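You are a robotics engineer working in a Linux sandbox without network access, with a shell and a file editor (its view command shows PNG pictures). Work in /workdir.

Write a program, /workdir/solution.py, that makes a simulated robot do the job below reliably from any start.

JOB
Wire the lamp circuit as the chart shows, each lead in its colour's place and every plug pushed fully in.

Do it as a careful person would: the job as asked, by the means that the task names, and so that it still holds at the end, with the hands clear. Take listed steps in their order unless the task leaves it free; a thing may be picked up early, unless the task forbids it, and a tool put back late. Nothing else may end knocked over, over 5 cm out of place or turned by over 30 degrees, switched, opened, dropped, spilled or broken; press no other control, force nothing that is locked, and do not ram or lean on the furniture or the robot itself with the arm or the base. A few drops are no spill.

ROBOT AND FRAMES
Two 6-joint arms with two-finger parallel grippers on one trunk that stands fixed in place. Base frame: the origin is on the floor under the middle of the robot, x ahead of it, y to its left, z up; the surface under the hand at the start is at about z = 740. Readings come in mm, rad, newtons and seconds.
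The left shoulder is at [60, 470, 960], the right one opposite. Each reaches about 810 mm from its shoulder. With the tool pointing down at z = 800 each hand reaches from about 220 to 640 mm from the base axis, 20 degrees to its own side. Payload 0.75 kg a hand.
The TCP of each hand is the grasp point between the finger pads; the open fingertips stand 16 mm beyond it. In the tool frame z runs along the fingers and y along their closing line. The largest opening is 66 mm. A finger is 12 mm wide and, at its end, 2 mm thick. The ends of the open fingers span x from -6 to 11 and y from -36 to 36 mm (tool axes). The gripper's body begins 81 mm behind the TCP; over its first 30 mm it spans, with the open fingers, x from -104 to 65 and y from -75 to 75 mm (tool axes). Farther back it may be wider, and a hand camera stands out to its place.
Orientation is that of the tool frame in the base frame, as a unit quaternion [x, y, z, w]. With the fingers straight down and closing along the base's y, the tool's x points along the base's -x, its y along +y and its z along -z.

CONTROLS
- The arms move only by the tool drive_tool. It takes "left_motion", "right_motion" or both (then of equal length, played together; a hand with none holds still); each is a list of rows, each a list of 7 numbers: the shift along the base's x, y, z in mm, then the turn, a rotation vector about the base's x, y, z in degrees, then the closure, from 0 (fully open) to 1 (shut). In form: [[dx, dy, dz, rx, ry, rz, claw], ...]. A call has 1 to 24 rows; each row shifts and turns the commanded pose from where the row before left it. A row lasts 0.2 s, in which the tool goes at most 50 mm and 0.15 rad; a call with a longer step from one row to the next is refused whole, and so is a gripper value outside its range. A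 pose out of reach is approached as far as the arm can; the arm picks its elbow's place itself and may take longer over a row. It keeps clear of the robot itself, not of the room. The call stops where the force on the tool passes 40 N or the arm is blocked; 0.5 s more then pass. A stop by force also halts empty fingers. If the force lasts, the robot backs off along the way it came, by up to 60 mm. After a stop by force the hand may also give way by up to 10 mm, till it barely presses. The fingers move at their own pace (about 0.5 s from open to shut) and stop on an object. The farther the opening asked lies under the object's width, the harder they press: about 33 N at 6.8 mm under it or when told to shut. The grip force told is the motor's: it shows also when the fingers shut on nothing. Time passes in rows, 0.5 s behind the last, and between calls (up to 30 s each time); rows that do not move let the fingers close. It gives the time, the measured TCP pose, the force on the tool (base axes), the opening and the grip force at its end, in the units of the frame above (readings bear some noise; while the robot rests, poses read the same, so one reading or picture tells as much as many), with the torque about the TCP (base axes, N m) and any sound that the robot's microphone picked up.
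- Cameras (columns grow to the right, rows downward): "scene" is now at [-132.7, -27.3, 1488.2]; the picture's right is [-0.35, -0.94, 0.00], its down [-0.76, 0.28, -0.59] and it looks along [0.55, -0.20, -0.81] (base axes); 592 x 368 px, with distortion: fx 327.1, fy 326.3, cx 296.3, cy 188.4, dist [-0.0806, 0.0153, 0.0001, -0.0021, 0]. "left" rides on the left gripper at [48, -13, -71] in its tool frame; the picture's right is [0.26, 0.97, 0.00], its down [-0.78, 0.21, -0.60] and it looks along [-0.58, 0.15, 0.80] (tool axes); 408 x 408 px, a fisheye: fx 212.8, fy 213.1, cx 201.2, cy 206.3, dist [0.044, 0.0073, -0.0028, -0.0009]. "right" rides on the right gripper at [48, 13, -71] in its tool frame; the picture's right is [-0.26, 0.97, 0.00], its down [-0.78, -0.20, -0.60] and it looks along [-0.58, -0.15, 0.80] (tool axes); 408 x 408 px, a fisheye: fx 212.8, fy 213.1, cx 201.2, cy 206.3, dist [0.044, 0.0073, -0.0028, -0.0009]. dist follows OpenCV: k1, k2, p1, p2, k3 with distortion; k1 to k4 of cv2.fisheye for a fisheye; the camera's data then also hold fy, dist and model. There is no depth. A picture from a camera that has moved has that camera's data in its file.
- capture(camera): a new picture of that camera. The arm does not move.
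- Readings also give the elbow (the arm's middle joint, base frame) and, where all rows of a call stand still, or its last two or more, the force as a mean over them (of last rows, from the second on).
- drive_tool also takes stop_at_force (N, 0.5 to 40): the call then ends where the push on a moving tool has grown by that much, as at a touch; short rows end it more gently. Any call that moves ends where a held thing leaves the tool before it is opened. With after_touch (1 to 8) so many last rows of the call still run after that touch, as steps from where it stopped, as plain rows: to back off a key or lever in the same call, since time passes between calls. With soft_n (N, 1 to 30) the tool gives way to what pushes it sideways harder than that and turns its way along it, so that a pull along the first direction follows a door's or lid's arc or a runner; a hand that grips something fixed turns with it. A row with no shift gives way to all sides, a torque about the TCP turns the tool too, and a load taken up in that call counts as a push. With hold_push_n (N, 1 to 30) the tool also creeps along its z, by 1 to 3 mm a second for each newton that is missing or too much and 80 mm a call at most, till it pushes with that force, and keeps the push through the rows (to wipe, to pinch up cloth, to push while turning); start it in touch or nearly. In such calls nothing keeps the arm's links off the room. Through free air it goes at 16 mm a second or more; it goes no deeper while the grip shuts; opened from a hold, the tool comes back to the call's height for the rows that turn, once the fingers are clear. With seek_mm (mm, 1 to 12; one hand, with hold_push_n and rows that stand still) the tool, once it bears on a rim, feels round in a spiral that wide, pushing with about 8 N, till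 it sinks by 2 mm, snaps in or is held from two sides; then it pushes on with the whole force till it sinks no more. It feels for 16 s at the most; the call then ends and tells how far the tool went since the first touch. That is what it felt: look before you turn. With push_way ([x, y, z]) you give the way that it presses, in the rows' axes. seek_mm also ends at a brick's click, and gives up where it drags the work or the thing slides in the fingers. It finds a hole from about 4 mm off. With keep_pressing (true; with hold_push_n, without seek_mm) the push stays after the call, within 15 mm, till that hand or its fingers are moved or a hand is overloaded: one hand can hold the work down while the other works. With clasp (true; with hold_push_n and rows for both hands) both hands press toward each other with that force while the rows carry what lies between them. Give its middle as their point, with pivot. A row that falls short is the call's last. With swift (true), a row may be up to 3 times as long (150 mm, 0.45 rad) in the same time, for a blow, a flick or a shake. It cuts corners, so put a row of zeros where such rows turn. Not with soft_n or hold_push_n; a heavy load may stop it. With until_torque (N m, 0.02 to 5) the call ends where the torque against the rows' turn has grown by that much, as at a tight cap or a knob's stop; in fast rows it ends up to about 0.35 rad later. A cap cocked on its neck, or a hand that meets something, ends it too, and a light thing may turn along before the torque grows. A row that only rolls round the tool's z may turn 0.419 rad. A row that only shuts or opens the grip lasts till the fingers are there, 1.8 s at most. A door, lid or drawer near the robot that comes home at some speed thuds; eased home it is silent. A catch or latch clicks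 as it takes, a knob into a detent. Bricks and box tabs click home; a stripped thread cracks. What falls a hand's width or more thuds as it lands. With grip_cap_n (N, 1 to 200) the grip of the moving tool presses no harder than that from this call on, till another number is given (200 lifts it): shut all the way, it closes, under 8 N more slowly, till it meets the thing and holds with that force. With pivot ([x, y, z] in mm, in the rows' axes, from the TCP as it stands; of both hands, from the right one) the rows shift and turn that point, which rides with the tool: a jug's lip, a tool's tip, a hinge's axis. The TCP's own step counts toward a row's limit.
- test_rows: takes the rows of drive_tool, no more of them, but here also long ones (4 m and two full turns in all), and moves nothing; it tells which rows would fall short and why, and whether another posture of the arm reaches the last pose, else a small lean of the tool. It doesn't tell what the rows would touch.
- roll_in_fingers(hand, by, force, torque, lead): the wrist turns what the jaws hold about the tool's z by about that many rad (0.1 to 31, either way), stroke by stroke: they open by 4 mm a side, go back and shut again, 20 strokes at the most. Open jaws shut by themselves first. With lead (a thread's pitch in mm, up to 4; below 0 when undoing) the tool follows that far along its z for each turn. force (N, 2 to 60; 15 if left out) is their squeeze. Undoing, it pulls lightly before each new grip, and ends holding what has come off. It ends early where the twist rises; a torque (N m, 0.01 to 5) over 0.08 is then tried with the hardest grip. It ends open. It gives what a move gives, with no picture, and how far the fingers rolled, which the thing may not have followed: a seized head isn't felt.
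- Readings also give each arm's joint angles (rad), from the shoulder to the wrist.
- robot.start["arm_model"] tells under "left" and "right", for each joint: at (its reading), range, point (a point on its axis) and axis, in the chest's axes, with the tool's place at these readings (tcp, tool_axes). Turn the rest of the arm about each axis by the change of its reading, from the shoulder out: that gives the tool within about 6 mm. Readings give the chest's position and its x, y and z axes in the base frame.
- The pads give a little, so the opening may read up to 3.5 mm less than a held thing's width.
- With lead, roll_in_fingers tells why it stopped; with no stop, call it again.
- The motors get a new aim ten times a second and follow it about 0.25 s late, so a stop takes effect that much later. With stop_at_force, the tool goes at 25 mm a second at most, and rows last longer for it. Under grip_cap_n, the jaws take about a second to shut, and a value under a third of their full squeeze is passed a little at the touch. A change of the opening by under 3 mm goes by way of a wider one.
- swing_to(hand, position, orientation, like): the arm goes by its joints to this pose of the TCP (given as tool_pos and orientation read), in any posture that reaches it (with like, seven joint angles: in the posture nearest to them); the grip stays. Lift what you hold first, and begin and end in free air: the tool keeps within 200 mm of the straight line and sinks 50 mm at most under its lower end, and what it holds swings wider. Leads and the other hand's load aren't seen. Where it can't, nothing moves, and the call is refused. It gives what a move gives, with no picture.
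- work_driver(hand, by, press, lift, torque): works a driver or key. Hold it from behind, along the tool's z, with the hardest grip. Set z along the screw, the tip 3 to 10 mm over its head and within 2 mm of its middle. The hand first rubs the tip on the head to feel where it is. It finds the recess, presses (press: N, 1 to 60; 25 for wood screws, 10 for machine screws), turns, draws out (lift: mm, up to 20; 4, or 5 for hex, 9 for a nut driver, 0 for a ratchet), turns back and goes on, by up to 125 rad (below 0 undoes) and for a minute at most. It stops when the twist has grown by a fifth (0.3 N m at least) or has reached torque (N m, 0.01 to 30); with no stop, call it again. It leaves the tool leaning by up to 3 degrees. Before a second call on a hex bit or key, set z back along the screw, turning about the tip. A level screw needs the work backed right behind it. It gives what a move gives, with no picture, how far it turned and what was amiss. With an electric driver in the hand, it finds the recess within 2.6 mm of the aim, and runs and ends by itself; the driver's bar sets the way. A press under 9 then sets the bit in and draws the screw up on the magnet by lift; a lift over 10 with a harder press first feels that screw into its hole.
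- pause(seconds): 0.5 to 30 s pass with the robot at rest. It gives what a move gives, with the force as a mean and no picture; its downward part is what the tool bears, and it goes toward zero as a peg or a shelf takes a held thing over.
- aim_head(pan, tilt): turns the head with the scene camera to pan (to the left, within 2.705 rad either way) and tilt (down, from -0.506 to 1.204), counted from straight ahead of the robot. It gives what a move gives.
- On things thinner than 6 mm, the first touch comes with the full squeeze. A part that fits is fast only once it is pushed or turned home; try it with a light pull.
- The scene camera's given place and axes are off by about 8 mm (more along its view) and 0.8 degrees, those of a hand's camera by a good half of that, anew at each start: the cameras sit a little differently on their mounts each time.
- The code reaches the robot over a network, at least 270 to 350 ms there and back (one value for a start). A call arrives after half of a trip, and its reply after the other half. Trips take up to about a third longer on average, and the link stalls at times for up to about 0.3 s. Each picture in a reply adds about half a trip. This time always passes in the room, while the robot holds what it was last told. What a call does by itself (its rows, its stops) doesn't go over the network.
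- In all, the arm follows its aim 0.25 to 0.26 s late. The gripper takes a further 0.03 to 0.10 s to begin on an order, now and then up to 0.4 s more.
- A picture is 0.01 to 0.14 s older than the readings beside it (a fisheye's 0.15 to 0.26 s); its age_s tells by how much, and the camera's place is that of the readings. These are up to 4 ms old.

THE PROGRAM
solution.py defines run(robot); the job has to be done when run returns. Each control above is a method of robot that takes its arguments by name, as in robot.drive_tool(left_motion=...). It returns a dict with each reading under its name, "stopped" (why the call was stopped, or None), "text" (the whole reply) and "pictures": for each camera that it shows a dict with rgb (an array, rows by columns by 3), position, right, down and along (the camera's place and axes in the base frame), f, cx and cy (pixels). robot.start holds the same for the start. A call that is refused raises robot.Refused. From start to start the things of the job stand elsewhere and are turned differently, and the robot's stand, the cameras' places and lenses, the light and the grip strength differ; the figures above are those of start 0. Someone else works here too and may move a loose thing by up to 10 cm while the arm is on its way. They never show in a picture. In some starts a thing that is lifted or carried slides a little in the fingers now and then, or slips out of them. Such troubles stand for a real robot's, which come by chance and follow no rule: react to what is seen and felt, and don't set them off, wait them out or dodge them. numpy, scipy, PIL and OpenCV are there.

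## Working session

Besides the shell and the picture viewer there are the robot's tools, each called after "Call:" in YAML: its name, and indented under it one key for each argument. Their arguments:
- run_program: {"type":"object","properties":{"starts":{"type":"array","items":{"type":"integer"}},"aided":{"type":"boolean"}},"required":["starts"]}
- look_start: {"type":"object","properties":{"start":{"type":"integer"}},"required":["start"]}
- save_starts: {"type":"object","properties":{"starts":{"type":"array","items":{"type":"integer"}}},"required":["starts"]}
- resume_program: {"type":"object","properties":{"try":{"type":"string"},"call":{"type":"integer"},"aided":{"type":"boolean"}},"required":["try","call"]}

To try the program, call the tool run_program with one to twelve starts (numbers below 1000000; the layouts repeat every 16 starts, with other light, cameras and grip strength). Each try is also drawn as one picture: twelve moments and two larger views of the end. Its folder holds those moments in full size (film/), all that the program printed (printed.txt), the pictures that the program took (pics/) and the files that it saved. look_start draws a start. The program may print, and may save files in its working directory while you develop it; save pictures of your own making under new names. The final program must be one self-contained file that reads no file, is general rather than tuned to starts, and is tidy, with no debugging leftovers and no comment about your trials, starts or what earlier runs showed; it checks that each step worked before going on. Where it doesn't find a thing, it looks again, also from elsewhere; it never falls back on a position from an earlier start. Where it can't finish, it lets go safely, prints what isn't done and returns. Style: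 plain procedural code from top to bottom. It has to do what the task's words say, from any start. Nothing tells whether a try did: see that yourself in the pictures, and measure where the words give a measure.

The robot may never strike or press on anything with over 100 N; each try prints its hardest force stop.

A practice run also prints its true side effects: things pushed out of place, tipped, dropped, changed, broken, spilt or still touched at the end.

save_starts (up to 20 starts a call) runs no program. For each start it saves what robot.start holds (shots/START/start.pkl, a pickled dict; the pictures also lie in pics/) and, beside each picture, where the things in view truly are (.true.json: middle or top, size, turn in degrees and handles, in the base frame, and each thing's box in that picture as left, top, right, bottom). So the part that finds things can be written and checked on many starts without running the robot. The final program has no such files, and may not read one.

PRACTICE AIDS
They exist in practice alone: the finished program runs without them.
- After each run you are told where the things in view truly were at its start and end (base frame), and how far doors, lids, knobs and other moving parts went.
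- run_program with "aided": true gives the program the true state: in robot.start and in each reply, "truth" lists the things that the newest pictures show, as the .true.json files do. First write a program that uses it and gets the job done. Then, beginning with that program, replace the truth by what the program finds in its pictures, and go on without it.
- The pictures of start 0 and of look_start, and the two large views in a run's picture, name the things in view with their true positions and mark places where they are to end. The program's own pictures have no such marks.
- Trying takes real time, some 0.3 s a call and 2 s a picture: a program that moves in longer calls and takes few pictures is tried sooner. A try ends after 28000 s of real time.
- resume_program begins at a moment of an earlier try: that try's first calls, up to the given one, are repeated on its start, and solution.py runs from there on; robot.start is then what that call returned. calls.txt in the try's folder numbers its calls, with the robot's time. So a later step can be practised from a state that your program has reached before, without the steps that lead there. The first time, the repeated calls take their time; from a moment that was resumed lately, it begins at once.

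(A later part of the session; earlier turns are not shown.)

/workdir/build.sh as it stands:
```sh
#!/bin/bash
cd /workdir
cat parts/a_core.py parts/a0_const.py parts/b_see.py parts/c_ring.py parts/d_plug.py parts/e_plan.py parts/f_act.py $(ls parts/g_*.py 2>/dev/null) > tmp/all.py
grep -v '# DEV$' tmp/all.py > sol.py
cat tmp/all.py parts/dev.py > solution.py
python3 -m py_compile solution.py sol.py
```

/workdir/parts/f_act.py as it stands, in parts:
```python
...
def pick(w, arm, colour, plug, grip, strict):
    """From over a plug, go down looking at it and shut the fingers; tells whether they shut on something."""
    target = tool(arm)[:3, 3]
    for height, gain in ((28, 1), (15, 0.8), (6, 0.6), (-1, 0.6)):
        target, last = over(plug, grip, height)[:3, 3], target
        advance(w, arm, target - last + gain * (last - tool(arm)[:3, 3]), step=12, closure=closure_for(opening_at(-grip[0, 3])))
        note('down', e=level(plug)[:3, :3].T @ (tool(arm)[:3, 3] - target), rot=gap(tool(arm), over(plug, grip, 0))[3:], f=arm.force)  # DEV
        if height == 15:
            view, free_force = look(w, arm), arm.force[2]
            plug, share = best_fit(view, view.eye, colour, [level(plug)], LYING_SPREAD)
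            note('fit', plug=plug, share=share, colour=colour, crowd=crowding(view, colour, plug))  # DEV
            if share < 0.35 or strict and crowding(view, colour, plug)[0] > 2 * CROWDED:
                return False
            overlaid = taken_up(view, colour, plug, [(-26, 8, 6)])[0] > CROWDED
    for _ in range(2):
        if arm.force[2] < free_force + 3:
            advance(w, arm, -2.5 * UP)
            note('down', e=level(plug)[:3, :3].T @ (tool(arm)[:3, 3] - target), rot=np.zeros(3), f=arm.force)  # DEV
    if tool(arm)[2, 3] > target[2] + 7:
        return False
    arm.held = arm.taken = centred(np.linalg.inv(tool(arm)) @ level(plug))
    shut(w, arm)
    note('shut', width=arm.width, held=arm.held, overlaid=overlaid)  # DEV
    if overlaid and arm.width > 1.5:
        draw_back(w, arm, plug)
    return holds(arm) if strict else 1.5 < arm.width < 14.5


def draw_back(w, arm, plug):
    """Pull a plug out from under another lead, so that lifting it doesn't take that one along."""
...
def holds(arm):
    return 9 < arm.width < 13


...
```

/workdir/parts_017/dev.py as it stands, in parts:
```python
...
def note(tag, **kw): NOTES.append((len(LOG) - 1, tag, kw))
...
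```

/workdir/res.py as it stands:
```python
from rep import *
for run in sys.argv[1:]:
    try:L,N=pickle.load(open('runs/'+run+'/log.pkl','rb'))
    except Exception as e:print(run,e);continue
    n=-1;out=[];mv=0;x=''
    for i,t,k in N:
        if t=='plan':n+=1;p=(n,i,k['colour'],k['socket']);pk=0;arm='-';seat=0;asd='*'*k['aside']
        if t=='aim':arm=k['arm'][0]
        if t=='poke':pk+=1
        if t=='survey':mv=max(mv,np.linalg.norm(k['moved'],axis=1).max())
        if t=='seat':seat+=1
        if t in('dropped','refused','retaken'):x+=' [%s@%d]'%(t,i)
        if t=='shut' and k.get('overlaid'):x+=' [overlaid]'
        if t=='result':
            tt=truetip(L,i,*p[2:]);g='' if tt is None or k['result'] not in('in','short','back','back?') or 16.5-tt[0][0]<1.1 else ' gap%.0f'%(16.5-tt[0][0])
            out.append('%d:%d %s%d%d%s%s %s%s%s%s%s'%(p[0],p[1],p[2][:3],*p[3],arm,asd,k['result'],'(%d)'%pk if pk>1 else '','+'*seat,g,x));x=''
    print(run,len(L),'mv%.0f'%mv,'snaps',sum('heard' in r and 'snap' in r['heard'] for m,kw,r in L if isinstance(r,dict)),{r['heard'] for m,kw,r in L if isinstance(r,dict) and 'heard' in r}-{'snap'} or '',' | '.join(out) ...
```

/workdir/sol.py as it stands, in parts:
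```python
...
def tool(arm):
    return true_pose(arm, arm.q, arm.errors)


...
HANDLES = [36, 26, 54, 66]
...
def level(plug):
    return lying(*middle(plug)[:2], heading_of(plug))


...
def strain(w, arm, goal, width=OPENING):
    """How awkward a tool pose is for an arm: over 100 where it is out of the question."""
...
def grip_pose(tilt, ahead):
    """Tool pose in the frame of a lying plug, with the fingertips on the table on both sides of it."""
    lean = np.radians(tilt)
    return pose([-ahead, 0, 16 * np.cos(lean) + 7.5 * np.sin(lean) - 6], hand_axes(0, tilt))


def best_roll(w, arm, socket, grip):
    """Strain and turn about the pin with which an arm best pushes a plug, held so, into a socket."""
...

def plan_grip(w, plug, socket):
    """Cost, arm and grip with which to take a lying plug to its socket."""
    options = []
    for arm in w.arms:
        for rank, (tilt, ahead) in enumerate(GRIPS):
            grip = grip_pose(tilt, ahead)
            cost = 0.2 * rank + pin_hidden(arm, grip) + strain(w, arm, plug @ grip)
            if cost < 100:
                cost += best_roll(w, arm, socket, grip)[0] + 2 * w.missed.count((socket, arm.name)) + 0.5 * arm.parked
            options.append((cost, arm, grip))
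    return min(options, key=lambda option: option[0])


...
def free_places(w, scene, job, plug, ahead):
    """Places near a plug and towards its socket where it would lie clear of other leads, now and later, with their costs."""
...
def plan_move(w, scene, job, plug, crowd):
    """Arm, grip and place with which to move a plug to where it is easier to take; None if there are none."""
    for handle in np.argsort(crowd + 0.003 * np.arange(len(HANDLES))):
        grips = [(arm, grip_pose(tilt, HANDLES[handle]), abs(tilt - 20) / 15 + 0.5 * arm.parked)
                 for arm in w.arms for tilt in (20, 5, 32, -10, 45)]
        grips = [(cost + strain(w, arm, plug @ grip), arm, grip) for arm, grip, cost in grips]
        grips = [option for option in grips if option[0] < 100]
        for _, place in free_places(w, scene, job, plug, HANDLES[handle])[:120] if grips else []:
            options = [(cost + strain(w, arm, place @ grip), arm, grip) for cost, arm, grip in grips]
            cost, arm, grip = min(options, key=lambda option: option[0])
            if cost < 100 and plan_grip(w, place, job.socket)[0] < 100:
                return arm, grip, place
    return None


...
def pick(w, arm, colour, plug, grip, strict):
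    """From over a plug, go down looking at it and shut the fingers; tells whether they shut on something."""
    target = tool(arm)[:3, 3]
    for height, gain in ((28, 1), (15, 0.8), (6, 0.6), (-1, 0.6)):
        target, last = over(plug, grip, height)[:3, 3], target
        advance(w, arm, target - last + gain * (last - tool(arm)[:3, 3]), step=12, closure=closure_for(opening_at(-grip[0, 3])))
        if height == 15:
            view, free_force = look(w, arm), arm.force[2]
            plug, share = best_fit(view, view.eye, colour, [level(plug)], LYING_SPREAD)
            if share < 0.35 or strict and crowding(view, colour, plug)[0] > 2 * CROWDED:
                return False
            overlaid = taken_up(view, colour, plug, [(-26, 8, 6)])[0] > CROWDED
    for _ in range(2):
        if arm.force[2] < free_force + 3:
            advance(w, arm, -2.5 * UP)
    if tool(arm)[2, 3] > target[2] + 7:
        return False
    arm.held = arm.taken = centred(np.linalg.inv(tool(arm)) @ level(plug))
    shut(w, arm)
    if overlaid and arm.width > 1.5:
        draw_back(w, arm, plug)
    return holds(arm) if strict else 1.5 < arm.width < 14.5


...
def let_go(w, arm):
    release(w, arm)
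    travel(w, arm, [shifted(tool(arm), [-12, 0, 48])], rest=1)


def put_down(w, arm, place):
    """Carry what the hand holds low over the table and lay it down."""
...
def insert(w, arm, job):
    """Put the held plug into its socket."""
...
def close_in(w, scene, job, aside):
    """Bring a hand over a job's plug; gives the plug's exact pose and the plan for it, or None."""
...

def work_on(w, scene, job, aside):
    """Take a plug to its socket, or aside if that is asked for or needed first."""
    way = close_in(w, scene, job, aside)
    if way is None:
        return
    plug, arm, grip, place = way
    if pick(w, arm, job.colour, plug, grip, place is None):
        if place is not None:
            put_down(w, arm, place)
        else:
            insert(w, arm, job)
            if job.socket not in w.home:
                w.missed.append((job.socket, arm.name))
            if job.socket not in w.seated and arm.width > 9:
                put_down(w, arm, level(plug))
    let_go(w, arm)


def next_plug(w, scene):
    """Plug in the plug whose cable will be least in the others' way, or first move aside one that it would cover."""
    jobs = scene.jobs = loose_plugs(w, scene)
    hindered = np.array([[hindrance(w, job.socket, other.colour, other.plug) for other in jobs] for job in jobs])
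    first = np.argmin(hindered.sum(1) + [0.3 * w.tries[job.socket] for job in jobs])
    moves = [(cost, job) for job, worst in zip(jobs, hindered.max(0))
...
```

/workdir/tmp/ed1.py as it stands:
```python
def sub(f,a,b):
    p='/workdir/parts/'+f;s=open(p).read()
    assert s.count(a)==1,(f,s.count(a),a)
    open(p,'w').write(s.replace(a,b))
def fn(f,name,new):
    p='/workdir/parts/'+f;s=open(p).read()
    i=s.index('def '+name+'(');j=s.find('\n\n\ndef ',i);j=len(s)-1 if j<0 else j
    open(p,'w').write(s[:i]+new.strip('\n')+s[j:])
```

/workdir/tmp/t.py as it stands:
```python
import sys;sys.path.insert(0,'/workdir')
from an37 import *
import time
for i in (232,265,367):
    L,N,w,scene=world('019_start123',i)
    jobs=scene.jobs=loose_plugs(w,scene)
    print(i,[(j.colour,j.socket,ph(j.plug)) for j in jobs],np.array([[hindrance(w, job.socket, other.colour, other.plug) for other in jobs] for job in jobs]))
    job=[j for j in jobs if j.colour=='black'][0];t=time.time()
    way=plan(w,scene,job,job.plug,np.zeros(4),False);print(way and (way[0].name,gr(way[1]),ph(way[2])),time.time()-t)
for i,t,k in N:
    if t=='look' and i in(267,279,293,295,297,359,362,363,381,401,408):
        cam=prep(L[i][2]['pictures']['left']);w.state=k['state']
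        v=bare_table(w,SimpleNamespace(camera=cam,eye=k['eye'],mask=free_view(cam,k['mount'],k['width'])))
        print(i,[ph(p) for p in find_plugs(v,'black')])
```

```bash
cd /workdir; cat > tmp/ed6.py <<'E'
from ed1 import *
sub('f_act.py','''        if height == 15:
            view, free_force''','''        if height < 10 and tool(arm)[2, 3] > target[2] + 7:
            return False
        if height == 15:
            view, free_force''')
sub('f_act.py','''    if tool(arm)[2, 3] > target[2] + 7:
        return False
    arm.held = arm.taken''','''    arm.held = arm.taken''')
sub('e_plan.py','''def plan_grip(w, plug, socket):''','''def setbacks(w, socket, arm, ahead):
    """Cost of using an arm or a hold with which the work on a socket has gone wrong before."""
    return 2 * w.missed.count((socket, arm.name)) + w.missed.count((socket, ahead))


def plan_grip(w, plug, socket):''')
sub('e_plan.py','cost += best_roll(w, arm, socket, grip)[0] + 2 * w.missed.count((socket, arm.name)) + 0.5 * arm.parked',
 'cost += best_roll(w, arm, socket, grip)[0] + setbacks(w, socket, arm, ahead) + 0.5 * arm.parked')
sub('e_plan.py','''    for handle in np.argsort(crowd + 0.003 * np.arange(len(HANDLES))):
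        grips = [(arm, grip_pose(tilt, HANDLES[handle]), abs(tilt - 20) / 15 + 0.5 * arm.parked)
                 for arm in w.arms for tilt in (20, 5, 32, -10, 45)]
        grips = [(cost + strain(w, arm, plug @ grip), arm, grip) for arm, grip, cost in grips]
        grips = [option for option in grips if option[0] < 100]
        for _, place in free_places(w, scene, job, plug, HANDLES[handle])[:120] if grips else []:
''','''    failures = np.array([w.missed.count((job.socket, ahead)) for ahead in HANDLES])
    for ahead in np.array(HANDLES)[np.argsort(crowd + 0.003 * np.arange(len(HANDLES)) + 0.01 * failures)]:
        grips = [(abs(tilt - 20) / 15 + setbacks(w, job.socket, arm, ahead) + 0.5 * arm.parked, arm, grip_pose(tilt, ahead))
                 for arm in w.arms for tilt in (20, 5, 32, -10, 45)]
        grips = [(cost + strain(w, arm, plug @ grip), arm, grip) for cost, arm, grip in grips]
        grips = [option for option in grips if option[0] < 100]
        for _, place in free_places(w, scene, job, plug, ahead)[:120] if grips else []:
''')
fn('f_act.py','work_on','''
def work_on(w, scene, job, aside):
    """Take a plug to its socket, or aside if that is asked for or needed first."""
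    note('plan', colour=job.colour, socket=job.socket, plug=job.plug, aside=aside)  # DEV
    way = close_in(w, scene, job, aside)
    if way is None:
        note('result', result='no way')  # DEV
        return
    plug, arm, grip, place = way
    note('way', arm=arm.name, grip=grip, place=place)  # DEV
    went_well = pick(w, arm, job.colour, plug, grip, place is None)
    result = 'no grip' if not went_well else 'moved'  # DEV
    if went_well and place is None:
        insert(w, arm, job)
        went_well = job.socket in w.home
        result = 'in' if went_well else 'missed' if job.socket not in w.seated else 'short'  # DEV
    if job.socket not in w.seated and arm.held is not None:
        put_down(w, arm, place if went_well else level(plug))
    if not went_well:
        w.missed += [(job.socket, arm.name), (job.socket, -grip[0, 3])]
    let_go(w, arm)
    note('result', result=result)  # DEV
''')
E
cd tmp && python3 ed6.py && cd .. && ./build.sh && python3 tmp/t.py | head -8; grep -n -A12 "^def put_down" sol.py
```

```text
232 [('yellow', (2, 0), [343.0, 125.8, 746.0, 10.0]), ('black', (1, 1), [415.0, 52.3, 746.0, 10.0])] [[0. 1.]
 [1. 0.]]
('left', (30, np.float64(35.0)), None) 0.1689167022705078
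265 [('black', (1, 1), [415.0, 52.5, 746.0, 10.0])] [[0.]]
('left', (32, np.float64(66.0)), [375.0, 124.5, 746.0, 0.0]) 1.4757142066955566
367 [('black', (1, 1), [416.5, 56.8, 746.0, 20.0])] [[0.]]
('left', (45, np.float64(66.0)), [376.5, 128.8, 746.0, 0.0]) 1.3246877193450928
267 [[414.5, 51.6, 745.5, 13.2]]
1066:def put_down(w, arm, place):
1067-    """Carry what the hand holds low over the table and lay it down."""
1068-    goal = place @ np.linalg.inv(arm.held)
1069-    z = max(tool(arm)[2, 3], goal[2, 3] + 14)
1070-    if arm.width > 1.5 and travel(w, arm, [raised(tool(arm), z), raised(goal, z)], step=15):
1071-        for height in (7, 0, 0):
1072-            if tool(arm)[2, 3] > goal[2, 3] + height + 2:
1073-                advance(w, arm, goal[:3, 3] + UP * height - tool(arm)[:3, 3], step=10)
1074-
1075-
1076-def tip(arm):
1077-    return (tool(arm) @ arm.held)[:3, 3]
1078-
```

```bash
cd /workdir; cat > tmp/ed7.py <<'E'
from ed1 import *
sub('f_act.py','''    if overlaid and arm.width > 1.5:
        draw_back(w, arm, plug)
    return holds(arm) if strict else 1.5 < arm.width < 14.5
''','''    gripped = holds(arm) if strict else 1.5 < arm.width < 14.5
    if gripped and overlaid:
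        draw_back(w, arm, plug)
    return gripped
''')
sub('f_act.py','''    if job.socket not in w.seated and arm.held is not None:
        put_down(w, arm, place if went_well else level(plug))
''','''        if job.socket not in w.seated:
            put_down(w, arm, level(plug))
    elif went_well:
        put_down(w, arm, place)
''')
E
cd tmp && python3 ed7.py && cd .. && ./build.sh
```

```text
(no output)
```

Call:
run_program:
  starts: [139,143,134,132,128,137,129,142,130,131,135,141]

```text
start 139: the program ran to its end; ended at 493 s after 326 calls; force stops 0; side effects: none; picture: runs/020_start139/film.png
truly, at the start (base frame, mm): red test lead middle [288.0, 239.0, 743.0]; red banana plug middle [360.0, 323.0, 746.0], turned -87.0 degrees; red banana plug middle [368.0, 163.0, 746.0], turned -87.0 degrees; yellow test lead middle [239.0, 261.0, 742.0]; yellow banana plug middle [360.0, 378.0, 746.0], turned -95.0 degrees; yellow banana plug middle [339.0, 125.0, 746.0], turned -95.0 degrees; blue test lead middle [237.0, 4.0, 743.0]; blue banana plug middle [314.0, 78.0, 746.0], turned -94.0 degrees; blue banana plug middle [314.0, -81.0, 746.0], turned -94.0 degrees; black test lead middle [255.0, -78.0, 743.0]; black banana plug middle [382.0, 34.0, 746.0], turned -97.0 degrees; black banana plug middle [350.0, -219.0, 746.0], turned -97.0 degrees; ammeter middle [499.0, -4.0, 802.0], turned -89.0 degrees; switch box middle [489.0, 302.0, 780.0], turned -86.0 degrees; battery supply middle [490.0, 161.0, 795.0], turned -87.0 degrees; lamp box middle [496.0, -154.0, 800.0], turned -96.0 degrees
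truly, at the end (base frame, mm): red test lead middle [338.0, 233.0, 772.0]; red banana plug middle [428.0, 284.0, 782.0], turned -90.0 degrees; red banana plug middle [415.0, 181.0, 782.0], turned -87.0 degrees; yellow test lead middle [331.0, 173.0, 756.0]; yellow banana plug middle [428.0, 328.0, 782.0], turned -90.0 degrees; yellow banana plug middle [426.0, 18.0, 782.0], turned -89.0 degrees; blue test lead middle [344.0, -72.0, 766.0]; blue banana plug middle [427.0, -30.0, 782.0], turned -89.0 degrees; blue banana plug middle [426.0, -127.0, 782.0], turned -94.0 degrees; black test lead middle [325.0, -23.0, 761.0]; black banana plug middle [419.0, 133.0, 782.0], turned -87.0 degrees; black banana plug middle [423.0, -171.0, 782.0], turned -95.0 degrees; red t-shirt middle [506.0, -469.0, 774.0]; switch box middle [501.0, 306.0, 780.0], turned -90.0 degrees; battery supply middle [490.0, 161.0, 795.0], turned -87.0 degrees; lamp box middle [497.0, -155.0, 800.0], turned -94.0 degrees
cpu 63

start 143: the program ran to its end; ended at 628 s after 422 calls; force stops 0; side effects: none; picture: runs/020_start143/film.png
truly, at the start (base frame, mm): red test lead middle [257.0, 80.0, 743.0]; red banana plug middle [356.0, 129.0, 746.0], turned -110.0 degrees; red banana plug middle [302.0, -21.0, 746.0], turned -110.0 degrees; yellow test lead middle [222.0, 82.0, 742.0]; yellow banana plug middle [356.0, 185.0, 746.0], turned -101.0 degrees; yellow banana plug middle [306.0, -65.0, 746.0], turned -101.0 degrees; blue test lead middle [280.0, -242.0, 743.0]; blue banana plug middle [361.0, -167.0, 746.0], turned -94.0 degrees; blue banana plug middle [351.0, -326.0, 746.0], turned -94.0 degrees; black test lead middle [210.0, -236.0, 742.0];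 black banana plug middle [334.0, -121.0, 746.0], turned -96.0 degrees; black banana plug middle [307.0, -374.0, 746.0], turned -96.0 degrees; battery supply middle [500.0, 5.0, 795.0], turned -90.0 degrees; switch box middle [500.0, 147.0, 780.0], turned -90.0 degrees; ammeter middle [493.0, -148.0, 802.0], turned -95.0 degrees; lamp box middle [494.0, -299.0, 800.0], turned -96.0 degrees
truly, at the end (base frame, mm): red test lead middle [344.0, 77.0, 771.0]; red banana plug middle [428.0, 125.0, 782.0], turned -90.0 degrees; red banana plug middle [426.0, 29.0, 782.0], turned -90.0 degrees; yellow test lead middle [323.0, 30.0, 756.0]; yellow banana plug middle [428.0, 169.0, 782.0], turned -90.0 degrees; yellow banana plug middle [423.0, -118.0, 782.0], turned -95.0 degrees; blue test lead middle [340.0, -216.0, 771.0]; blue banana plug middle [419.0, -166.0, 782.0], turned -95.0 degrees; blue banana plug middle [426.0, -275.0, 782.0], turned -94.0 degrees; black test lead middle [324.0, -165.0, 780.0]; black banana plug middle [428.0, -19.0, 782.0], turned -90.0 degrees; black banana plug middle [423.0, -318.0, 782.0], turned -94.0 degrees; lamp box middle [497.0, -302.0, 800.0], turned -94.0 degrees; red t-shirt middle [506.0, -619.0, 774.0]; ammeter middle [493.0, -148.0, 802.0], turned -95.0 degrees; switch box middle [501.0, 147.0, 780.0], turned -90.0 degrees
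cpu 79

start 134: the program ran to its end; ended at 640 s after 432 calls; force stops 0; side effects: none; picture: runs/020_start134/film.png
truly, at the start (base frame, mm): red test lead middle [381.0, 89.0, 743.0]; red banana plug middle [410.0, 196.0, 746.0], turned -61.0 degrees; red banana plug middle [487.0, 56.0, 746.0], turned -61.0 degrees; yellow test lead middle [338.0, 141.0, 742.0]; yellow banana plug middle [472.0, 243.0, 746.0], turned -101.0 degrees; yellow banana plug middle [422.0, -6.0, 746.0], turned -101.0 degrees; blue test lead middle [360.0, -170.0, 743.0]; blue banana plug middle [465.0, -133.0, 746.0], turned -117.0 degrees; blue banana plug middle [392.0, -276.0, 746.0], turned -117.0 degrees; black test lead middle [337.0, -220.0, 742.0]; black banana plug middle [422.0, -74.0, 746.0], turned -79.0 degrees; black banana plug middle [470.0, -324.0, 746.0], turned -79.0 degrees; ammeter middle [591.0, -94.0, 802.0], turned -90.0 degrees; lamp box middle [596.0, -242.0, 800.0], turned -89.0 degrees; battery supply middle [600.0, 55.0, 795.0], turned -90.0 degrees; switch box middle [593.0, 194.0, 780.0], turned -84.0 degrees
truly, at the end (base frame, mm): red test lead middle [444.0, 128.0, 771.0]; red banana plug middle [528.0, 176.0, 782.0], turned -90.0 degrees; red banana plug middle [527.0, 79.0, 782.0], turned -90.0 degrees; yellow test lead middle [422.0, 80.0, 757.0]; yellow banana plug middle [528.0, 220.0, 782.0], turned -90.0 degrees; yellow banana plug middle [519.0, -70.0, 782.0], turned -90.0 degrees; blue test lead middle [439.0, -172.0, 771.0]; blue banana plug middle [519.0, -118.0, 782.0], turned -90.0 degrees; blue banana plug middle [525.0, -224.0, 782.0], turned -87.0 degrees; black test lead middle [429.0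, -119.0, 756.0]; black banana plug middle [527.0, 31.0, 782.0], turned -89.0 degrees; black banana plug middle [526.0, -267.0, 782.0], turned -88.0 degrees; red t-shirt middle [606.0, -569.0, 774.0]; lamp box middle [599.0, -243.0, 800.0], turned -88.0 degrees
cpu 86

start 132: the program ran to its end; ended at 670 s after 435 calls; force stops 0; side effects: none; picture: runs/020_start132/film.png
truly, at the start (base frame, mm): red test lead middle [311.0, 146.0, 743.0]; red banana plug middle [395.0, 217.0, 746.0], turned -96.0 degrees; red banana plug middle [378.0, 58.0, 746.0], turned -96.0 degrees; yellow test lead middle [278.0, 136.0, 742.0]; yellow banana plug middle [380.0, 270.0, 746.0], turned -86.0 degrees; yellow banana plug middle [398.0, 16.0, 746.0], turned -86.0 degrees; blue test lead middle [301.0, -168.0, 743.0]; blue banana plug middle [354.0, -71.0, 746.0], turned -75.0 degrees; blue banana plug middle [396.0, -225.0, 746.0], turned -75.0 degrees; black test lead middle [234.0, -164.0, 742.0]; black banana plug middle [336.0, -29.0, 746.0], turned -86.0 degrees; black banana plug middle [353.0, -283.0, 746.0], turned -86.0 degrees; battery supply middle [548.0, 53.0, 795.0], turned -92.0 degrees; switch box middle [543.0, 197.0, 780.0], turned -92.0 degrees; ammeter middle [548.0, -103.0, 802.0], turned -89.0 degrees; lamp box middle [550.0, -242.0, 800.0], turned -90.0 degrees
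truly, at the end (base frame, mm): red test lead middle [390.0, 129.0, 771.0]; red banana plug middle [471.0, 178.0, 782.0], turned -93.0 degrees; red banana plug middle [476.0, 79.0, 782.0], turned -91.0 degrees; yellow test lead middle [377.0, 71.0, 756.0]; yellow banana plug middle [473.0, 222.0, 782.0], turned -92.0 degrees; yellow banana plug middle [476.0, -80.0, 782.0], turned -89.0 degrees; blue test lead middle [393.0, -173.0, 772.0]; blue banana plug middle [476.0, -128.0, 782.0], turned -90.0 degrees; blue banana plug middle [478.0, -220.0, 782.0], turned -90.0 degrees; black test lead middle [377.0, -116.0, 756.0]; black banana plug middle [475.0, 31.0, 782.0], turned -92.0 degrees; black banana plug middle [478.0, -264.0, 782.0], turned -90.0 degrees; red t-shirt middle [556.0, -569.0, 774.0]; lamp box middle [551.0, -242.0, 800.0], turned -90.0 degrees; switch box middle [545.0, 197.0, 780.0], turned -92.0 degrees
Not done: the plug was not heard to snap home in the right socket of the lamp.
cpu 66

start 128: the program ran to its end; ended at 498 s after 341 calls; force stops 0; side effects: none; picture: runs/020_start128/film.png
truly, at the start (base frame, mm): red test lead middle [275.0, 137.0, 743.0]; red banana plug middle [364.0, 204.0, 746.0], turned -99.0 degrees; red banana plug middle [338.0, 46.0, 746.0], turned -99.0 degrees; yellow test lead middle [247.0, 108.0, 742.0]; yellow banana plug middle [356.0, 237.0, 746.0], turned -89.0 degrees; yellow banana plug middle [360.0, -17.0, 746.0], turned -89.0 degrees; blue test lead middle [277.0, -165.0, 743.0]; blue banana plug middle [374.0, -111.0, 746.0], turned -107.0 degrees; blue banana plug middle [326.0, -264.0, 746.0], turned -107.0 degrees; black test lead middle [266.0, -192.0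, 742.0]; black banana plug middle [381.0, -68.0, 746.0], turned -92.0 degrees; black banana plug middle [373.0, -322.0, 746.0], turned -92.0 degrees; battery supply middle [493.0, 55.0, 795.0], turned -92.0 degrees; switch box middle [500.0, 197.0, 780.0], turned -90.0 degrees; ammeter middle [500.0, -100.0, 802.0], turned -90.0 degrees; lamp box middle [500.0, -242.0, 800.0], turned -90.0 degrees
truly, at the end (base frame, mm): red test lead middle [341.0, 131.0, 770.0]; red banana plug middle [428.0, 176.0, 782.0], turned -90.0 degrees; red banana plug middle [421.0, 82.0, 782.0], turned -92.0 degrees; yellow test lead middle [327.0, 73.0, 755.0]; yellow banana plug middle [428.0, 219.0, 782.0], turned -90.0 degrees; yellow banana plug middle [428.0, -76.0, 782.0], turned -90.0 degrees; blue test lead middle [344.0, -171.0, 771.0]; blue banana plug middle [427.0, -124.0, 782.0], turned -90.0 degrees; blue banana plug middle [428.0, -220.0, 782.0], turned -90.0 degrees; black test lead middle [326.0, -114.0, 756.0]; black banana plug middle [419.0, 34.0, 782.0], turned -92.0 degrees; black banana plug middle [428.0, -264.0, 782.0], turned -90.0 degrees; red t-shirt middle [506.0, -569.0, 774.0]; lamp box middle [501.0, -242.0, 800.0], turned -90.0 degrees; switch box middle [500.0, 197.0, 780.0], turned -90.0 degrees; ammeter middle [500.0, -100.0, 802.0], turned -90.0 degrees
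cpu 61

start 137: the program ran to its end; ended at 536 s after 351 calls; force stops 0; side effects: none; picture: runs/020_start137/film.png
truly, at the start (base frame, mm): red test lead middle [289.0, 265.0, 743.0]; red banana plug middle [339.0, 364.0, 746.0], turned -73.0 degrees; red banana plug middle [386.0, 211.0, 746.0], turned -73.0 degrees; yellow test lead middle [215.0, 277.0, 742.0]; yellow banana plug middle [321.0, 409.0, 746.0], turned -87.0 degrees; yellow banana plug middle [332.0, 155.0, 746.0], turned -87.0 degrees; blue test lead middle [212.0, -14.0, 743.0]; blue banana plug middle [283.0, 71.0, 746.0], turned -86.0 degrees; blue banana plug middle [294.0, -88.0, 746.0], turned -86.0 degrees; black test lead middle [215.0, -1.0, 742.0]; black banana plug middle [334.0, 118.0, 746.0], turned -94.0 degrees; black banana plug middle [317.0, -135.0, 746.0], turned -94.0 degrees; ammeter middle [493.0, 51.0, 802.0], turned -92.0 degrees; lamp box middle [495.0, -89.0, 800.0], turned -95.0 degrees; battery supply middle [500.0, 205.0, 795.0], turned -90.0 degrees; switch box middle [500.0, 347.0, 780.0], turned -90.0 degrees
truly, at the end (base frame, mm): red test lead middle [344.0, 276.0, 771.0]; red banana plug middle [428.0, 325.0, 782.0], turned -90.0 degrees; red banana plug middle [428.0, 229.0, 782.0], turned -90.0 degrees; yellow test lead middle [324.0, 226.0, 756.0]; yellow banana plug middle [428.0, 369.0, 782.0], turned -90.0 degrees; yellow banana plug middle [422.0, 77.0, 782.0], turned -92.0 degrees; blue test lead middle [340.0, -17.0, 771.0]; blue banana plug middle [421.0, 29.0, 782.0], turned -92.0 degrees; blue banana plug middle [427.0, -67.0, 782.0], turned -92.0 degrees; black test lead middle [325.0, 37.0, 756.0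]; black banana plug middle [428.0, 181.0, 782.0], turned -90.0 degrees; black banana plug middle [425.0, -110.0, 782.0], turned -93.0 degrees; switch box middle [500.0, 347.0, 780.0], turned -90.0 degrees; red t-shirt middle [506.0, -419.0, 774.0]; battery supply middle [500.0, 205.0, 795.0], turned -90.0 degrees
cpu 73

start 129: the program ran to its end; ended at 559 s after 373 calls; force stops 0; side effects: none; picture: runs/020_start129/film.png
truly, at the start (base frame, mm): red test lead middle [305.0, 253.0, 743.0]; red banana plug middle [402.0, 307.0, 746.0], turned -107.0 degrees; red banana plug middle [354.0, 154.0, 746.0], turned -107.0 degrees; yellow test lead middle [270.0, 242.0, 742.0]; yellow banana plug middle [392.0, 357.0, 746.0], turned -95.0 degrees; yellow banana plug middle [368.0, 104.0, 746.0], turned -95.0 degrees; blue test lead middle [306.0, -104.0, 743.0]; blue banana plug middle [368.0, -12.0, 746.0], turned -80.0 degrees; blue banana plug middle [395.0, -170.0, 746.0], turned -80.0 degrees; black test lead middle [277.0, -22.0, 742.0]; black banana plug middle [435.0, 37.0, 746.0], turned -119.0 degrees; black banana plug middle [313.0, -186.0, 746.0], turned -119.0 degrees; switch box middle [544.0, 303.0, 780.0], turned -85.0 degrees; battery supply middle [550.0, 155.0, 795.0], turned -90.0 degrees; ammeter middle [545.0, 4.0, 802.0], turned -91.0 degrees; lamp box middle [548.0, -141.0, 800.0], turned -93.0 degrees
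truly, at the end (base frame, mm): red test lead middle [394.0, 229.0, 771.0]; red banana plug middle [477.0, 282.0, 782.0], turned -88.0 degrees; red banana plug middle [477.0, 179.0, 782.0], turned -90.0 degrees; yellow test lead middle [376.0, 174.0, 756.0]; yellow banana plug middle [475.0, 326.0, 782.0], turned -88.0 degrees; yellow banana plug middle [475.0, 25.0, 782.0], turned -89.0 degrees; blue test lead middle [393.0, -71.0, 770.0]; blue banana plug middle [475.0, -23.0, 782.0], turned -89.0 degrees; blue banana plug middle [478.0, -121.0, 782.0], turned -90.0 degrees; black test lead middle [379.0, -16.0, 756.0]; black banana plug middle [477.0, 131.0, 782.0], turned -90.0 degrees; black banana plug middle [478.0, -164.0, 782.0], turned -90.0 degrees; red t-shirt middle [556.0, -469.0, 774.0]; switch box middle [549.0, 306.0, 780.0], turned -88.0 degrees; battery supply middle [550.0, 155.0, 795.0], turned -90.0 degrees
cpu 76

start 142: the program ran to its end; ended at 614 s after 411 calls; force stops 0; side effects: none; picture: runs/020_start142/film.png
truly, at the start (base frame, mm): red test lead middle [318.0, 22.0, 745.0]; red banana plug middle [325.0, 124.0, 746.0], turned -54.0 degrees; red banana plug middle [429.0, 22.0, 746.0], turned -45.0 degrees; yellow test lead middle [323.0, 97.0, 742.0]; yellow banana plug middle [436.0, 221.0, 746.0], turned -91.0 degrees; yellow banana plug middle [430.0, -33.0, 746.0], turned -91.0 degrees; blue test lead middle [312.0, -244.0, 743.0]; blue banana plug middle [382.0, -162.0, 746.0], turned -85.0 degrees; blue banana plug middle [396.0, -321.0, 746.0], turned -85.0 degrees; black test lead middle [250.0, -161.0, 742.0]; black banana plug middle [400.0, -84.0, 746.0], turned -112.0 degrees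; black banana plug middle [306.0, -320.0, 746.0], turned -112.0 degrees; switch box middle [550.0, 147.0, 780.0], turned -90.0 degrees; battery supply middle [550.0, 5.0, 795.0], turned -90.0 degrees; ammeter middle [546.0, -147.0, 802.0], turned -88.0 degrees; lamp box middle [550.0, -292.0, 800.0], turned -90.0 degrees
truly, at the end (base frame, mm): red test lead middle [394.0, 77.0, 770.0]; red banana plug middle [478.0, 125.0, 782.0], turned -90.0 degrees; red banana plug middle [477.0, 29.0, 782.0], turned -90.0 degrees; yellow test lead middle [371.0, 25.0, 786.0]; yellow banana plug middle [478.0, 169.0, 782.0], turned -90.0 degrees; yellow banana plug middle [473.0, -127.0, 782.0], turned -87.0 degrees; blue test lead middle [393.0, -218.0, 770.0]; blue banana plug middle [476.0, -175.0, 782.0], turned -87.0 degrees; blue banana plug middle [478.0, -270.0, 782.0], turned -90.0 degrees; black test lead middle [379.0, -167.0, 756.0]; black banana plug middle [477.0, -19.0, 782.0], turned -90.0 degrees; black banana plug middle [478.0, -314.0, 782.0], turned -90.0 degrees; lamp box middle [551.0, -292.0, 800.0], turned -90.0 degrees; red t-shirt middle [556.0, -619.0, 774.0]; ammeter middle [547.0, -147.0, 802.0], turned -87.0 degrees; switch box middle [551.0, 147.0, 780.0], turned -90.0 degrees
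Not done: the plug was not heard to snap home in the right socket of the switch.
cpu 61

start 130: the program ran to its end; ended at 535 s after 326 calls; force stops 0; side effects: none; picture: runs/020_start130/film.png
truly, at the start (base frame, mm): red test lead middle [399.0, 180.0, 743.0]; red banana plug middle [482.0, 253.0, 746.0], turned -94.0 degrees; red banana plug middle [469.0, 94.0, 746.0], turned -94.0 degrees; yellow test lead middle [360.0, 173.0, 742.0]; yellow banana plug middle [457.0, 311.0, 746.0], turned -84.0 degrees; yellow banana plug middle [484.0, 58.0, 746.0], turned -84.0 degrees; blue test lead middle [379.0, -108.0, 743.0]; blue banana plug middle [476.0, -54.0, 746.0], turned -107.0 degrees; blue banana plug middle [429.0, -207.0, 746.0], turned -107.0 degrees; black test lead middle [334.0, -122.0, 742.0]; black banana plug middle [443.0, 6.0, 746.0], turned -89.0 degrees; black banana plug middle [447.0, -248.0, 746.0], turned -89.0 degrees; switch box middle [591.0, 254.0, 780.0], turned -87.0 degrees; battery supply middle [600.0, 105.0, 795.0], turned -90.0 degrees; ammeter middle [600.0, -50.0, 802.0], turned -90.0 degrees; lamp box middle [592.0, -190.0, 800.0], turned -91.0 degrees
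truly, at the end (base frame, mm): red test lead middle [445.0, 182.0, 771.0]; red banana plug middle [528.0, 237.0, 782.0], turned -90.0 degrees; red banana plug middle [527.0, 129.0, 782.0], turned -90.0 degrees; yellow test lead middle [426.0, 132.0, 788.0]; yellow banana plug middle [528.0, 280.0, 782.0], turned -90.0 degrees; yellow banana plug middle [528.0, -26.0, 782.0], turned -90.0 degrees; blue test lead middle [442.0, -119.0, 770.0]; blue banana plug middle [528.0, -74.0, 782.0], turned -90.0 degrees; blue banana plug middle [523.0, -169.0, 782.0], turned -90.0 degrees; black test lead middle [425.0, -65.0, 756.0]; black banana plug middle [527.0, 81.0, 782.0], turned -90.0 degrees; black banana plug middle [523.0, -212.0, 782.0], turned -90.0 degrees; red t-shirt middle [606.0, -519.0, 774.0]; switch box middle [601.0, 259.0, 780.0], turned -90.0 degrees
cpu 67

start 131: the program ran to its end; ended at 581 s after 359 calls; force stops 0; side effects: none; picture: runs/020_start131/film.png
truly, at the start (base frame, mm): red test lead middle [278.0, 92.0, 743.0]; red banana plug middle [367.0, 158.0, 746.0], turned -100.0 degrees; red banana plug middle [340.0, 0.0, 746.0], turned -100.0 degrees; yellow test lead middle [253.0, 68.0, 742.0]; yellow banana plug middle [348.0, 207.0, 746.0], turned -83.0 degrees; yellow banana plug middle [378.0, -45.0, 746.0], turned -83.0 degrees; blue test lead middle [288.0, -233.0, 743.0]; blue banana plug middle [367.0, -155.0, 746.0], turned -91.0 degrees; blue banana plug middle [363.0, -315.0, 746.0], turned -91.0 degrees; black test lead middle [261.0, -259.0, 742.0]; black banana plug middle [362.0, -123.0, 746.0], turned -86.0 degrees; black banana plug middle [381.0, -377.0, 746.0], turned -86.0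 degrees; ammeter middle [493.0, -151.0, 802.0], turned -94.0 degrees; battery supply middle [500.0, 5.0, 795.0], turned -90.0 degrees; switch box middle [496.0, 155.0, 780.0], turned -92.0 degrees; lamp box middle [500.0, -292.0, 800.0], turned -90.0 degrees
truly, at the end (base frame, mm): red test lead middle [345.0, 80.0, 770.0]; red banana plug middle [428.0, 132.0, 782.0], turned -90.0 degrees; red banana plug middle [427.0, 29.0, 782.0], turned -90.0 degrees; yellow test lead middle [326.0, 33.0, 755.0]; yellow banana plug middle [428.0, 176.0, 782.0], turned -90.0 degrees; yellow banana plug middle [423.0, -123.0, 782.0], turned -94.0 degrees; blue test lead middle [341.0, -219.0, 771.0]; blue banana plug middle [420.0, -171.0, 782.0], turned -94.0 degrees; blue banana plug middle [428.0, -270.0, 782.0], turned -90.0 degrees; black test lead middle [329.0, -168.0, 757.0]; black banana plug middle [427.0, -19.0, 782.0], turned -90.0 degrees; black banana plug middle [428.0, -314.0, 782.0], turned -90.0 degrees; lamp box middle [501.0, -292.0, 800.0], turned -90.0 degrees; red t-shirt middle [506.0, -619.0, 774.0]; ammeter middle [494.0, -152.0, 802.0], turned -94.0 degrees; switch box middle [501.0, 154.0, 780.0], turned -90.0 degrees
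cpu 63

start 135: the program ran to its end; ended at 501 s after 319 calls; force stops 0; side effects: none; picture: runs/020_start135/film.png
truly, at the start (base frame, mm): red test lead middle [303.0, 95.0, 743.0]; red banana plug middle [382.0, 173.0, 746.0], turned -92.0 degrees; red banana plug middle [378.0, 13.0, 746.0], turned -92.0 degrees; yellow test lead middle [270.0, 102.0, 742.0]; yellow banana plug middle [386.0, 225.0, 746.0], turned -92.0 degrees; yellow banana plug middle [377.0, -29.0, 746.0], turned -92.0 degrees; blue test lead middle [207.0, -214.0, 745.0]; blue banana plug middle [283.0, -132.0, 746.0], turned -88.0 degrees; blue banana plug middle [284.0, -292.0, 746.0], turned -88.0 degrees; black test lead middle [252.0, -201.0, 742.0]; black banana plug middle [365.0, -76.0, 746.0], turned -91.0 degrees; black banana plug middle [360.0, -330.0, 746.0], turned -91.0 degrees; battery supply middle [500.0, 5.0, 795.0], turned -90.0 degrees; switch box middle [487.0, 150.0, 780.0], turned -90.0 degrees; ammeter middle [500.0, -150.0, 802.0], turned -90.0 degrees; lamp box middle [500.0, -292.0, 800.0], turned -90.0 degrees
truly, at the end (base frame, mm): red test lead middle [345.0, 80.0, 771.0]; red banana plug middle [428.0, 132.0, 782.0], turned -90.0 degrees; red banana plug middle [427.0, 29.0, 782.0], turned -90.0 degrees; yellow test lead middle [320.0, 29.0, 786.0]; yellow banana plug middle [428.0, 176.0, 782.0], turned -90.0 degrees; yellow banana plug middle [428.0, -126.0, 782.0], turned -90.0 degrees; blue test lead middle [344.0, -221.0, 771.0]; blue banana plug middle [428.0, -174.0, 782.0], turned -90.0 degrees; blue banana plug middle [428.0, -270.0, 782.0], turned -90.0 degrees; black test lead middle [328.0, -167.0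, 756.0]; black banana plug middle [427.0, -19.0, 782.0], turned -89.0 degrees; black banana plug middle [428.0, -314.0, 782.0], turned -90.0 degrees; lamp box middle [501.0, -292.0, 800.0], turned -90.0 degrees; red t-shirt middle [506.0, -619.0, 774.0]; switch box middle [501.0, 154.0, 780.0], turned -90.0 degrees; ammeter middle [501.0, -150.0, 802.0], turned -90.0 degrees
cpu 66

start 141: the program ran to its end; ended at 527 s after 336 calls; force stops 0; side effects: none; picture: runs/020_start141/film.png
truly, at the start (base frame, mm): red test lead middle [266.0, 144.0, 743.0]; red banana plug middle [371.0, 181.0, 746.0], turned -117.0 degrees; red banana plug middle [298.0, 38.0, 746.0], turned -117.0 degrees; yellow test lead middle [229.0, 120.0, 742.0]; yellow banana plug middle [337.0, 249.0, 746.0], turned -89.0 degrees; yellow banana plug middle [342.0, -5.0, 746.0], turned -89.0 degrees; blue test lead middle [294.0, -186.0, 743.0]; blue banana plug middle [353.0, -93.0, 746.0], turned -79.0 degrees; blue banana plug middle [385.0, -249.0, 746.0], turned -79.0 degrees; black test lead middle [263.0, -148.0, 742.0]; black banana plug middle [394.0, -41.0, 746.0], turned -100.0 degrees; black banana plug middle [350.0, -292.0, 746.0], turned -100.0 degrees; switch box middle [486.0, 192.0, 780.0], turned -92.0 degrees; battery supply middle [500.0, 55.0, 795.0], turned -90.0 degrees; ammeter middle [500.0, -100.0, 802.0], turned -90.0 degrees; lamp box middle [500.0, -242.0, 800.0], turned -90.0 degrees
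truly, at the end (base frame, mm): red test lead middle [342.0, 132.0, 772.0]; red banana plug middle [421.0, 181.0, 782.0], turned -96.0 degrees; red banana plug middle [428.0, 79.0, 782.0], turned -90.0 degrees; yellow test lead middle [329.0, 77.0, 757.0]; yellow banana plug middle [425.0, 225.0, 782.0], turned -96.0 degrees; yellow banana plug middle [428.0, -76.0, 782.0], turned -90.0 degrees; blue test lead middle [344.0, -171.0, 772.0]; blue banana plug middle [428.0, -124.0, 782.0], turned -90.0 degrees; blue banana plug middle [428.0, -220.0, 782.0], turned -90.0 degrees; black test lead middle [330.0, -117.0, 755.0]; black banana plug middle [428.0, 31.0, 782.0], turned -90.0 degrees; black banana plug middle [428.0, -264.0, 782.0], turned -90.0 degrees; red t-shirt middle [506.0, -569.0, 774.0]; lamp box middle [501.0, -242.0, 800.0], turned -90.0 degrees; switch box middle [495.0, 195.0, 780.0], turned -96.0 degrees
cpu 66
```

```bash
cd /workdir && ls runs | tail -15 && python3 res.py $(ls runs | grep 020_) && wc -l parts/* sol.py solution.py
```

```text
019_start124
019_start126
019_start127
020_start128
020_start129
020_start130
020_start131
020_start132
020_start134
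020_start135
020_start137
020_start139
020_start141
020_start142
020_start143
020_start128 342 mv8 snaps 8  0:34 red01l in | 1:68 red10l in | 2:100 blu21r in | 3:131 blu30r in | 4:163 yel00l in | 5:198 bla11r in(2) | 6:249 yel20r in(2) | 7:302 bla31r no way | 8:307 bla31r in 
020_start129 374 mv9 snaps 8  0:36 red01l in | 1:71 red10l in | 2:103 blu21r in | 3:137 blu30r in | 4:169 yel00l in | 5:202 bla31r in | 6:234 yel20l* moved | 7:251 bla11l in(3) | 8:319 yel20l in(2) 
020_start130 327 mv15 snaps 8  0:36 red01l in | 1:72 red10l in | 2:105 blu21r in | 3:139 blu30r in | 4:172 yel00l in | 5:209 bla31r in | 6:242 bla11l* moved | 7:259 yel20l in | 8:291 bla11l in 
020_start131 360 mv6 snaps 8  0:36 red01l in | 1:70 red10l in | 2:102 blu21r in | 3:134 blu30r in | 4:167 yel00l in | 5:200 bla31r short+++ [retaken@212] | 6:260 bla31r back+ | 7:276 yel20r* moved | 8:293 bla11r in | 9:325 yel20r in 
020_start132 436 mv8 snaps 7  0:36 red01l in | 1:70 red10l in | 2:102 blu21r in | 3:135 blu30r in | 4:170 yel00l in | 5:204 bla31r short+++ | 6:266 bla31r back?+++ | 7:300 bla31r back?+++ | 8:332 yel20r in(3) | 9:401 bla11l in [overlaid] 
020_start134 433 mv6 snaps 8  0:34 red01l in | 1:67 red10l in | 2:100 blu21r in | 3:135 blu30r in | 4:167 yel00l in(3)+ | 5:245 bla31r in | 6:278 yel20r* moved | 7:298 bla11r in(5) | 8:398 yel20r in 
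020_start135 320 mv19 snaps 8  0:32 red01l in | 1:68 red10l in | 2:102 blu21r moved | 3:119 blu30r in | 4:155 yel00l in | 5:187 bla31r in | 6:219 blu21r in | 7:251 yel20r in | 8:287 bla11r in 
020_start137 352 mv11 snaps 8  0:34 red01l in | 1:67 red10l in(2) | 2:118 blu21l moved | 3:134 blu30r in | 4:169 yel00l in | 5:203 bla31r in | 6:237 blu21l in | 7:270 bla11l* moved | 8:286 yel20l in | 9:317 bla11l in [overlaid] 
020_start139 327 mv12 snaps 8  0:36 red01l in | 1:73 red10l in | 2:106 blu21l in | 3:141 blu30r in | 4:173 yel00l in | 5:212 bla31r in | 6:244 yel20l* moved | 7:261 bla11l in | 8:293 yel20l in 
020_start141 337 mv14 snaps 8  0:36 red01l in | 1:70 red10l in | 2:102 blu21r in | 3:134 blu30r in | 4:167 yel00l in | 5:201 bla31r in | 6:234 yel20r* moved | 7:252 bla11l in(2) | 8:301 yel20r in 
020_start142 412 mv7 snaps 7  0:36 red01l short+++ | 1:94 red01l back?+++ | 2:127 red01l back?+++ | 3:178 red10l in | 4:213 blu21r in | 5:245 blu30r in | 6:279 yel00l in | 7:313 bla31r in | 8:345 yel20r in | 9:379 bla11r in 
020_start143 423 mv9 snaps 8  0:34 red01l in | 1:69 red10l in(2) | 2:121 blu21r in(2) | 3:169 blu30r in | 4:200 yel00l in | 5:234 bla31r missed(2) [retaken@267] [retaken@282] | 6:290 bla31r in | 7:326 yel20r* moved | 8:343 bla11r in | 9:375 yel20r in(2) 
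    40 parts/a0_const.py
   176 parts/a_core.py
   188 parts/b_see.py
   130 parts/c_ring.py
   174 parts/d_plug.py
    27 parts/dev.py
   144 parts/e_plan.py
   575 parts/f_act.py
    11 parts/t_ctl.py
  1397 sol.py
  1454 solution.py
  4316 total
```

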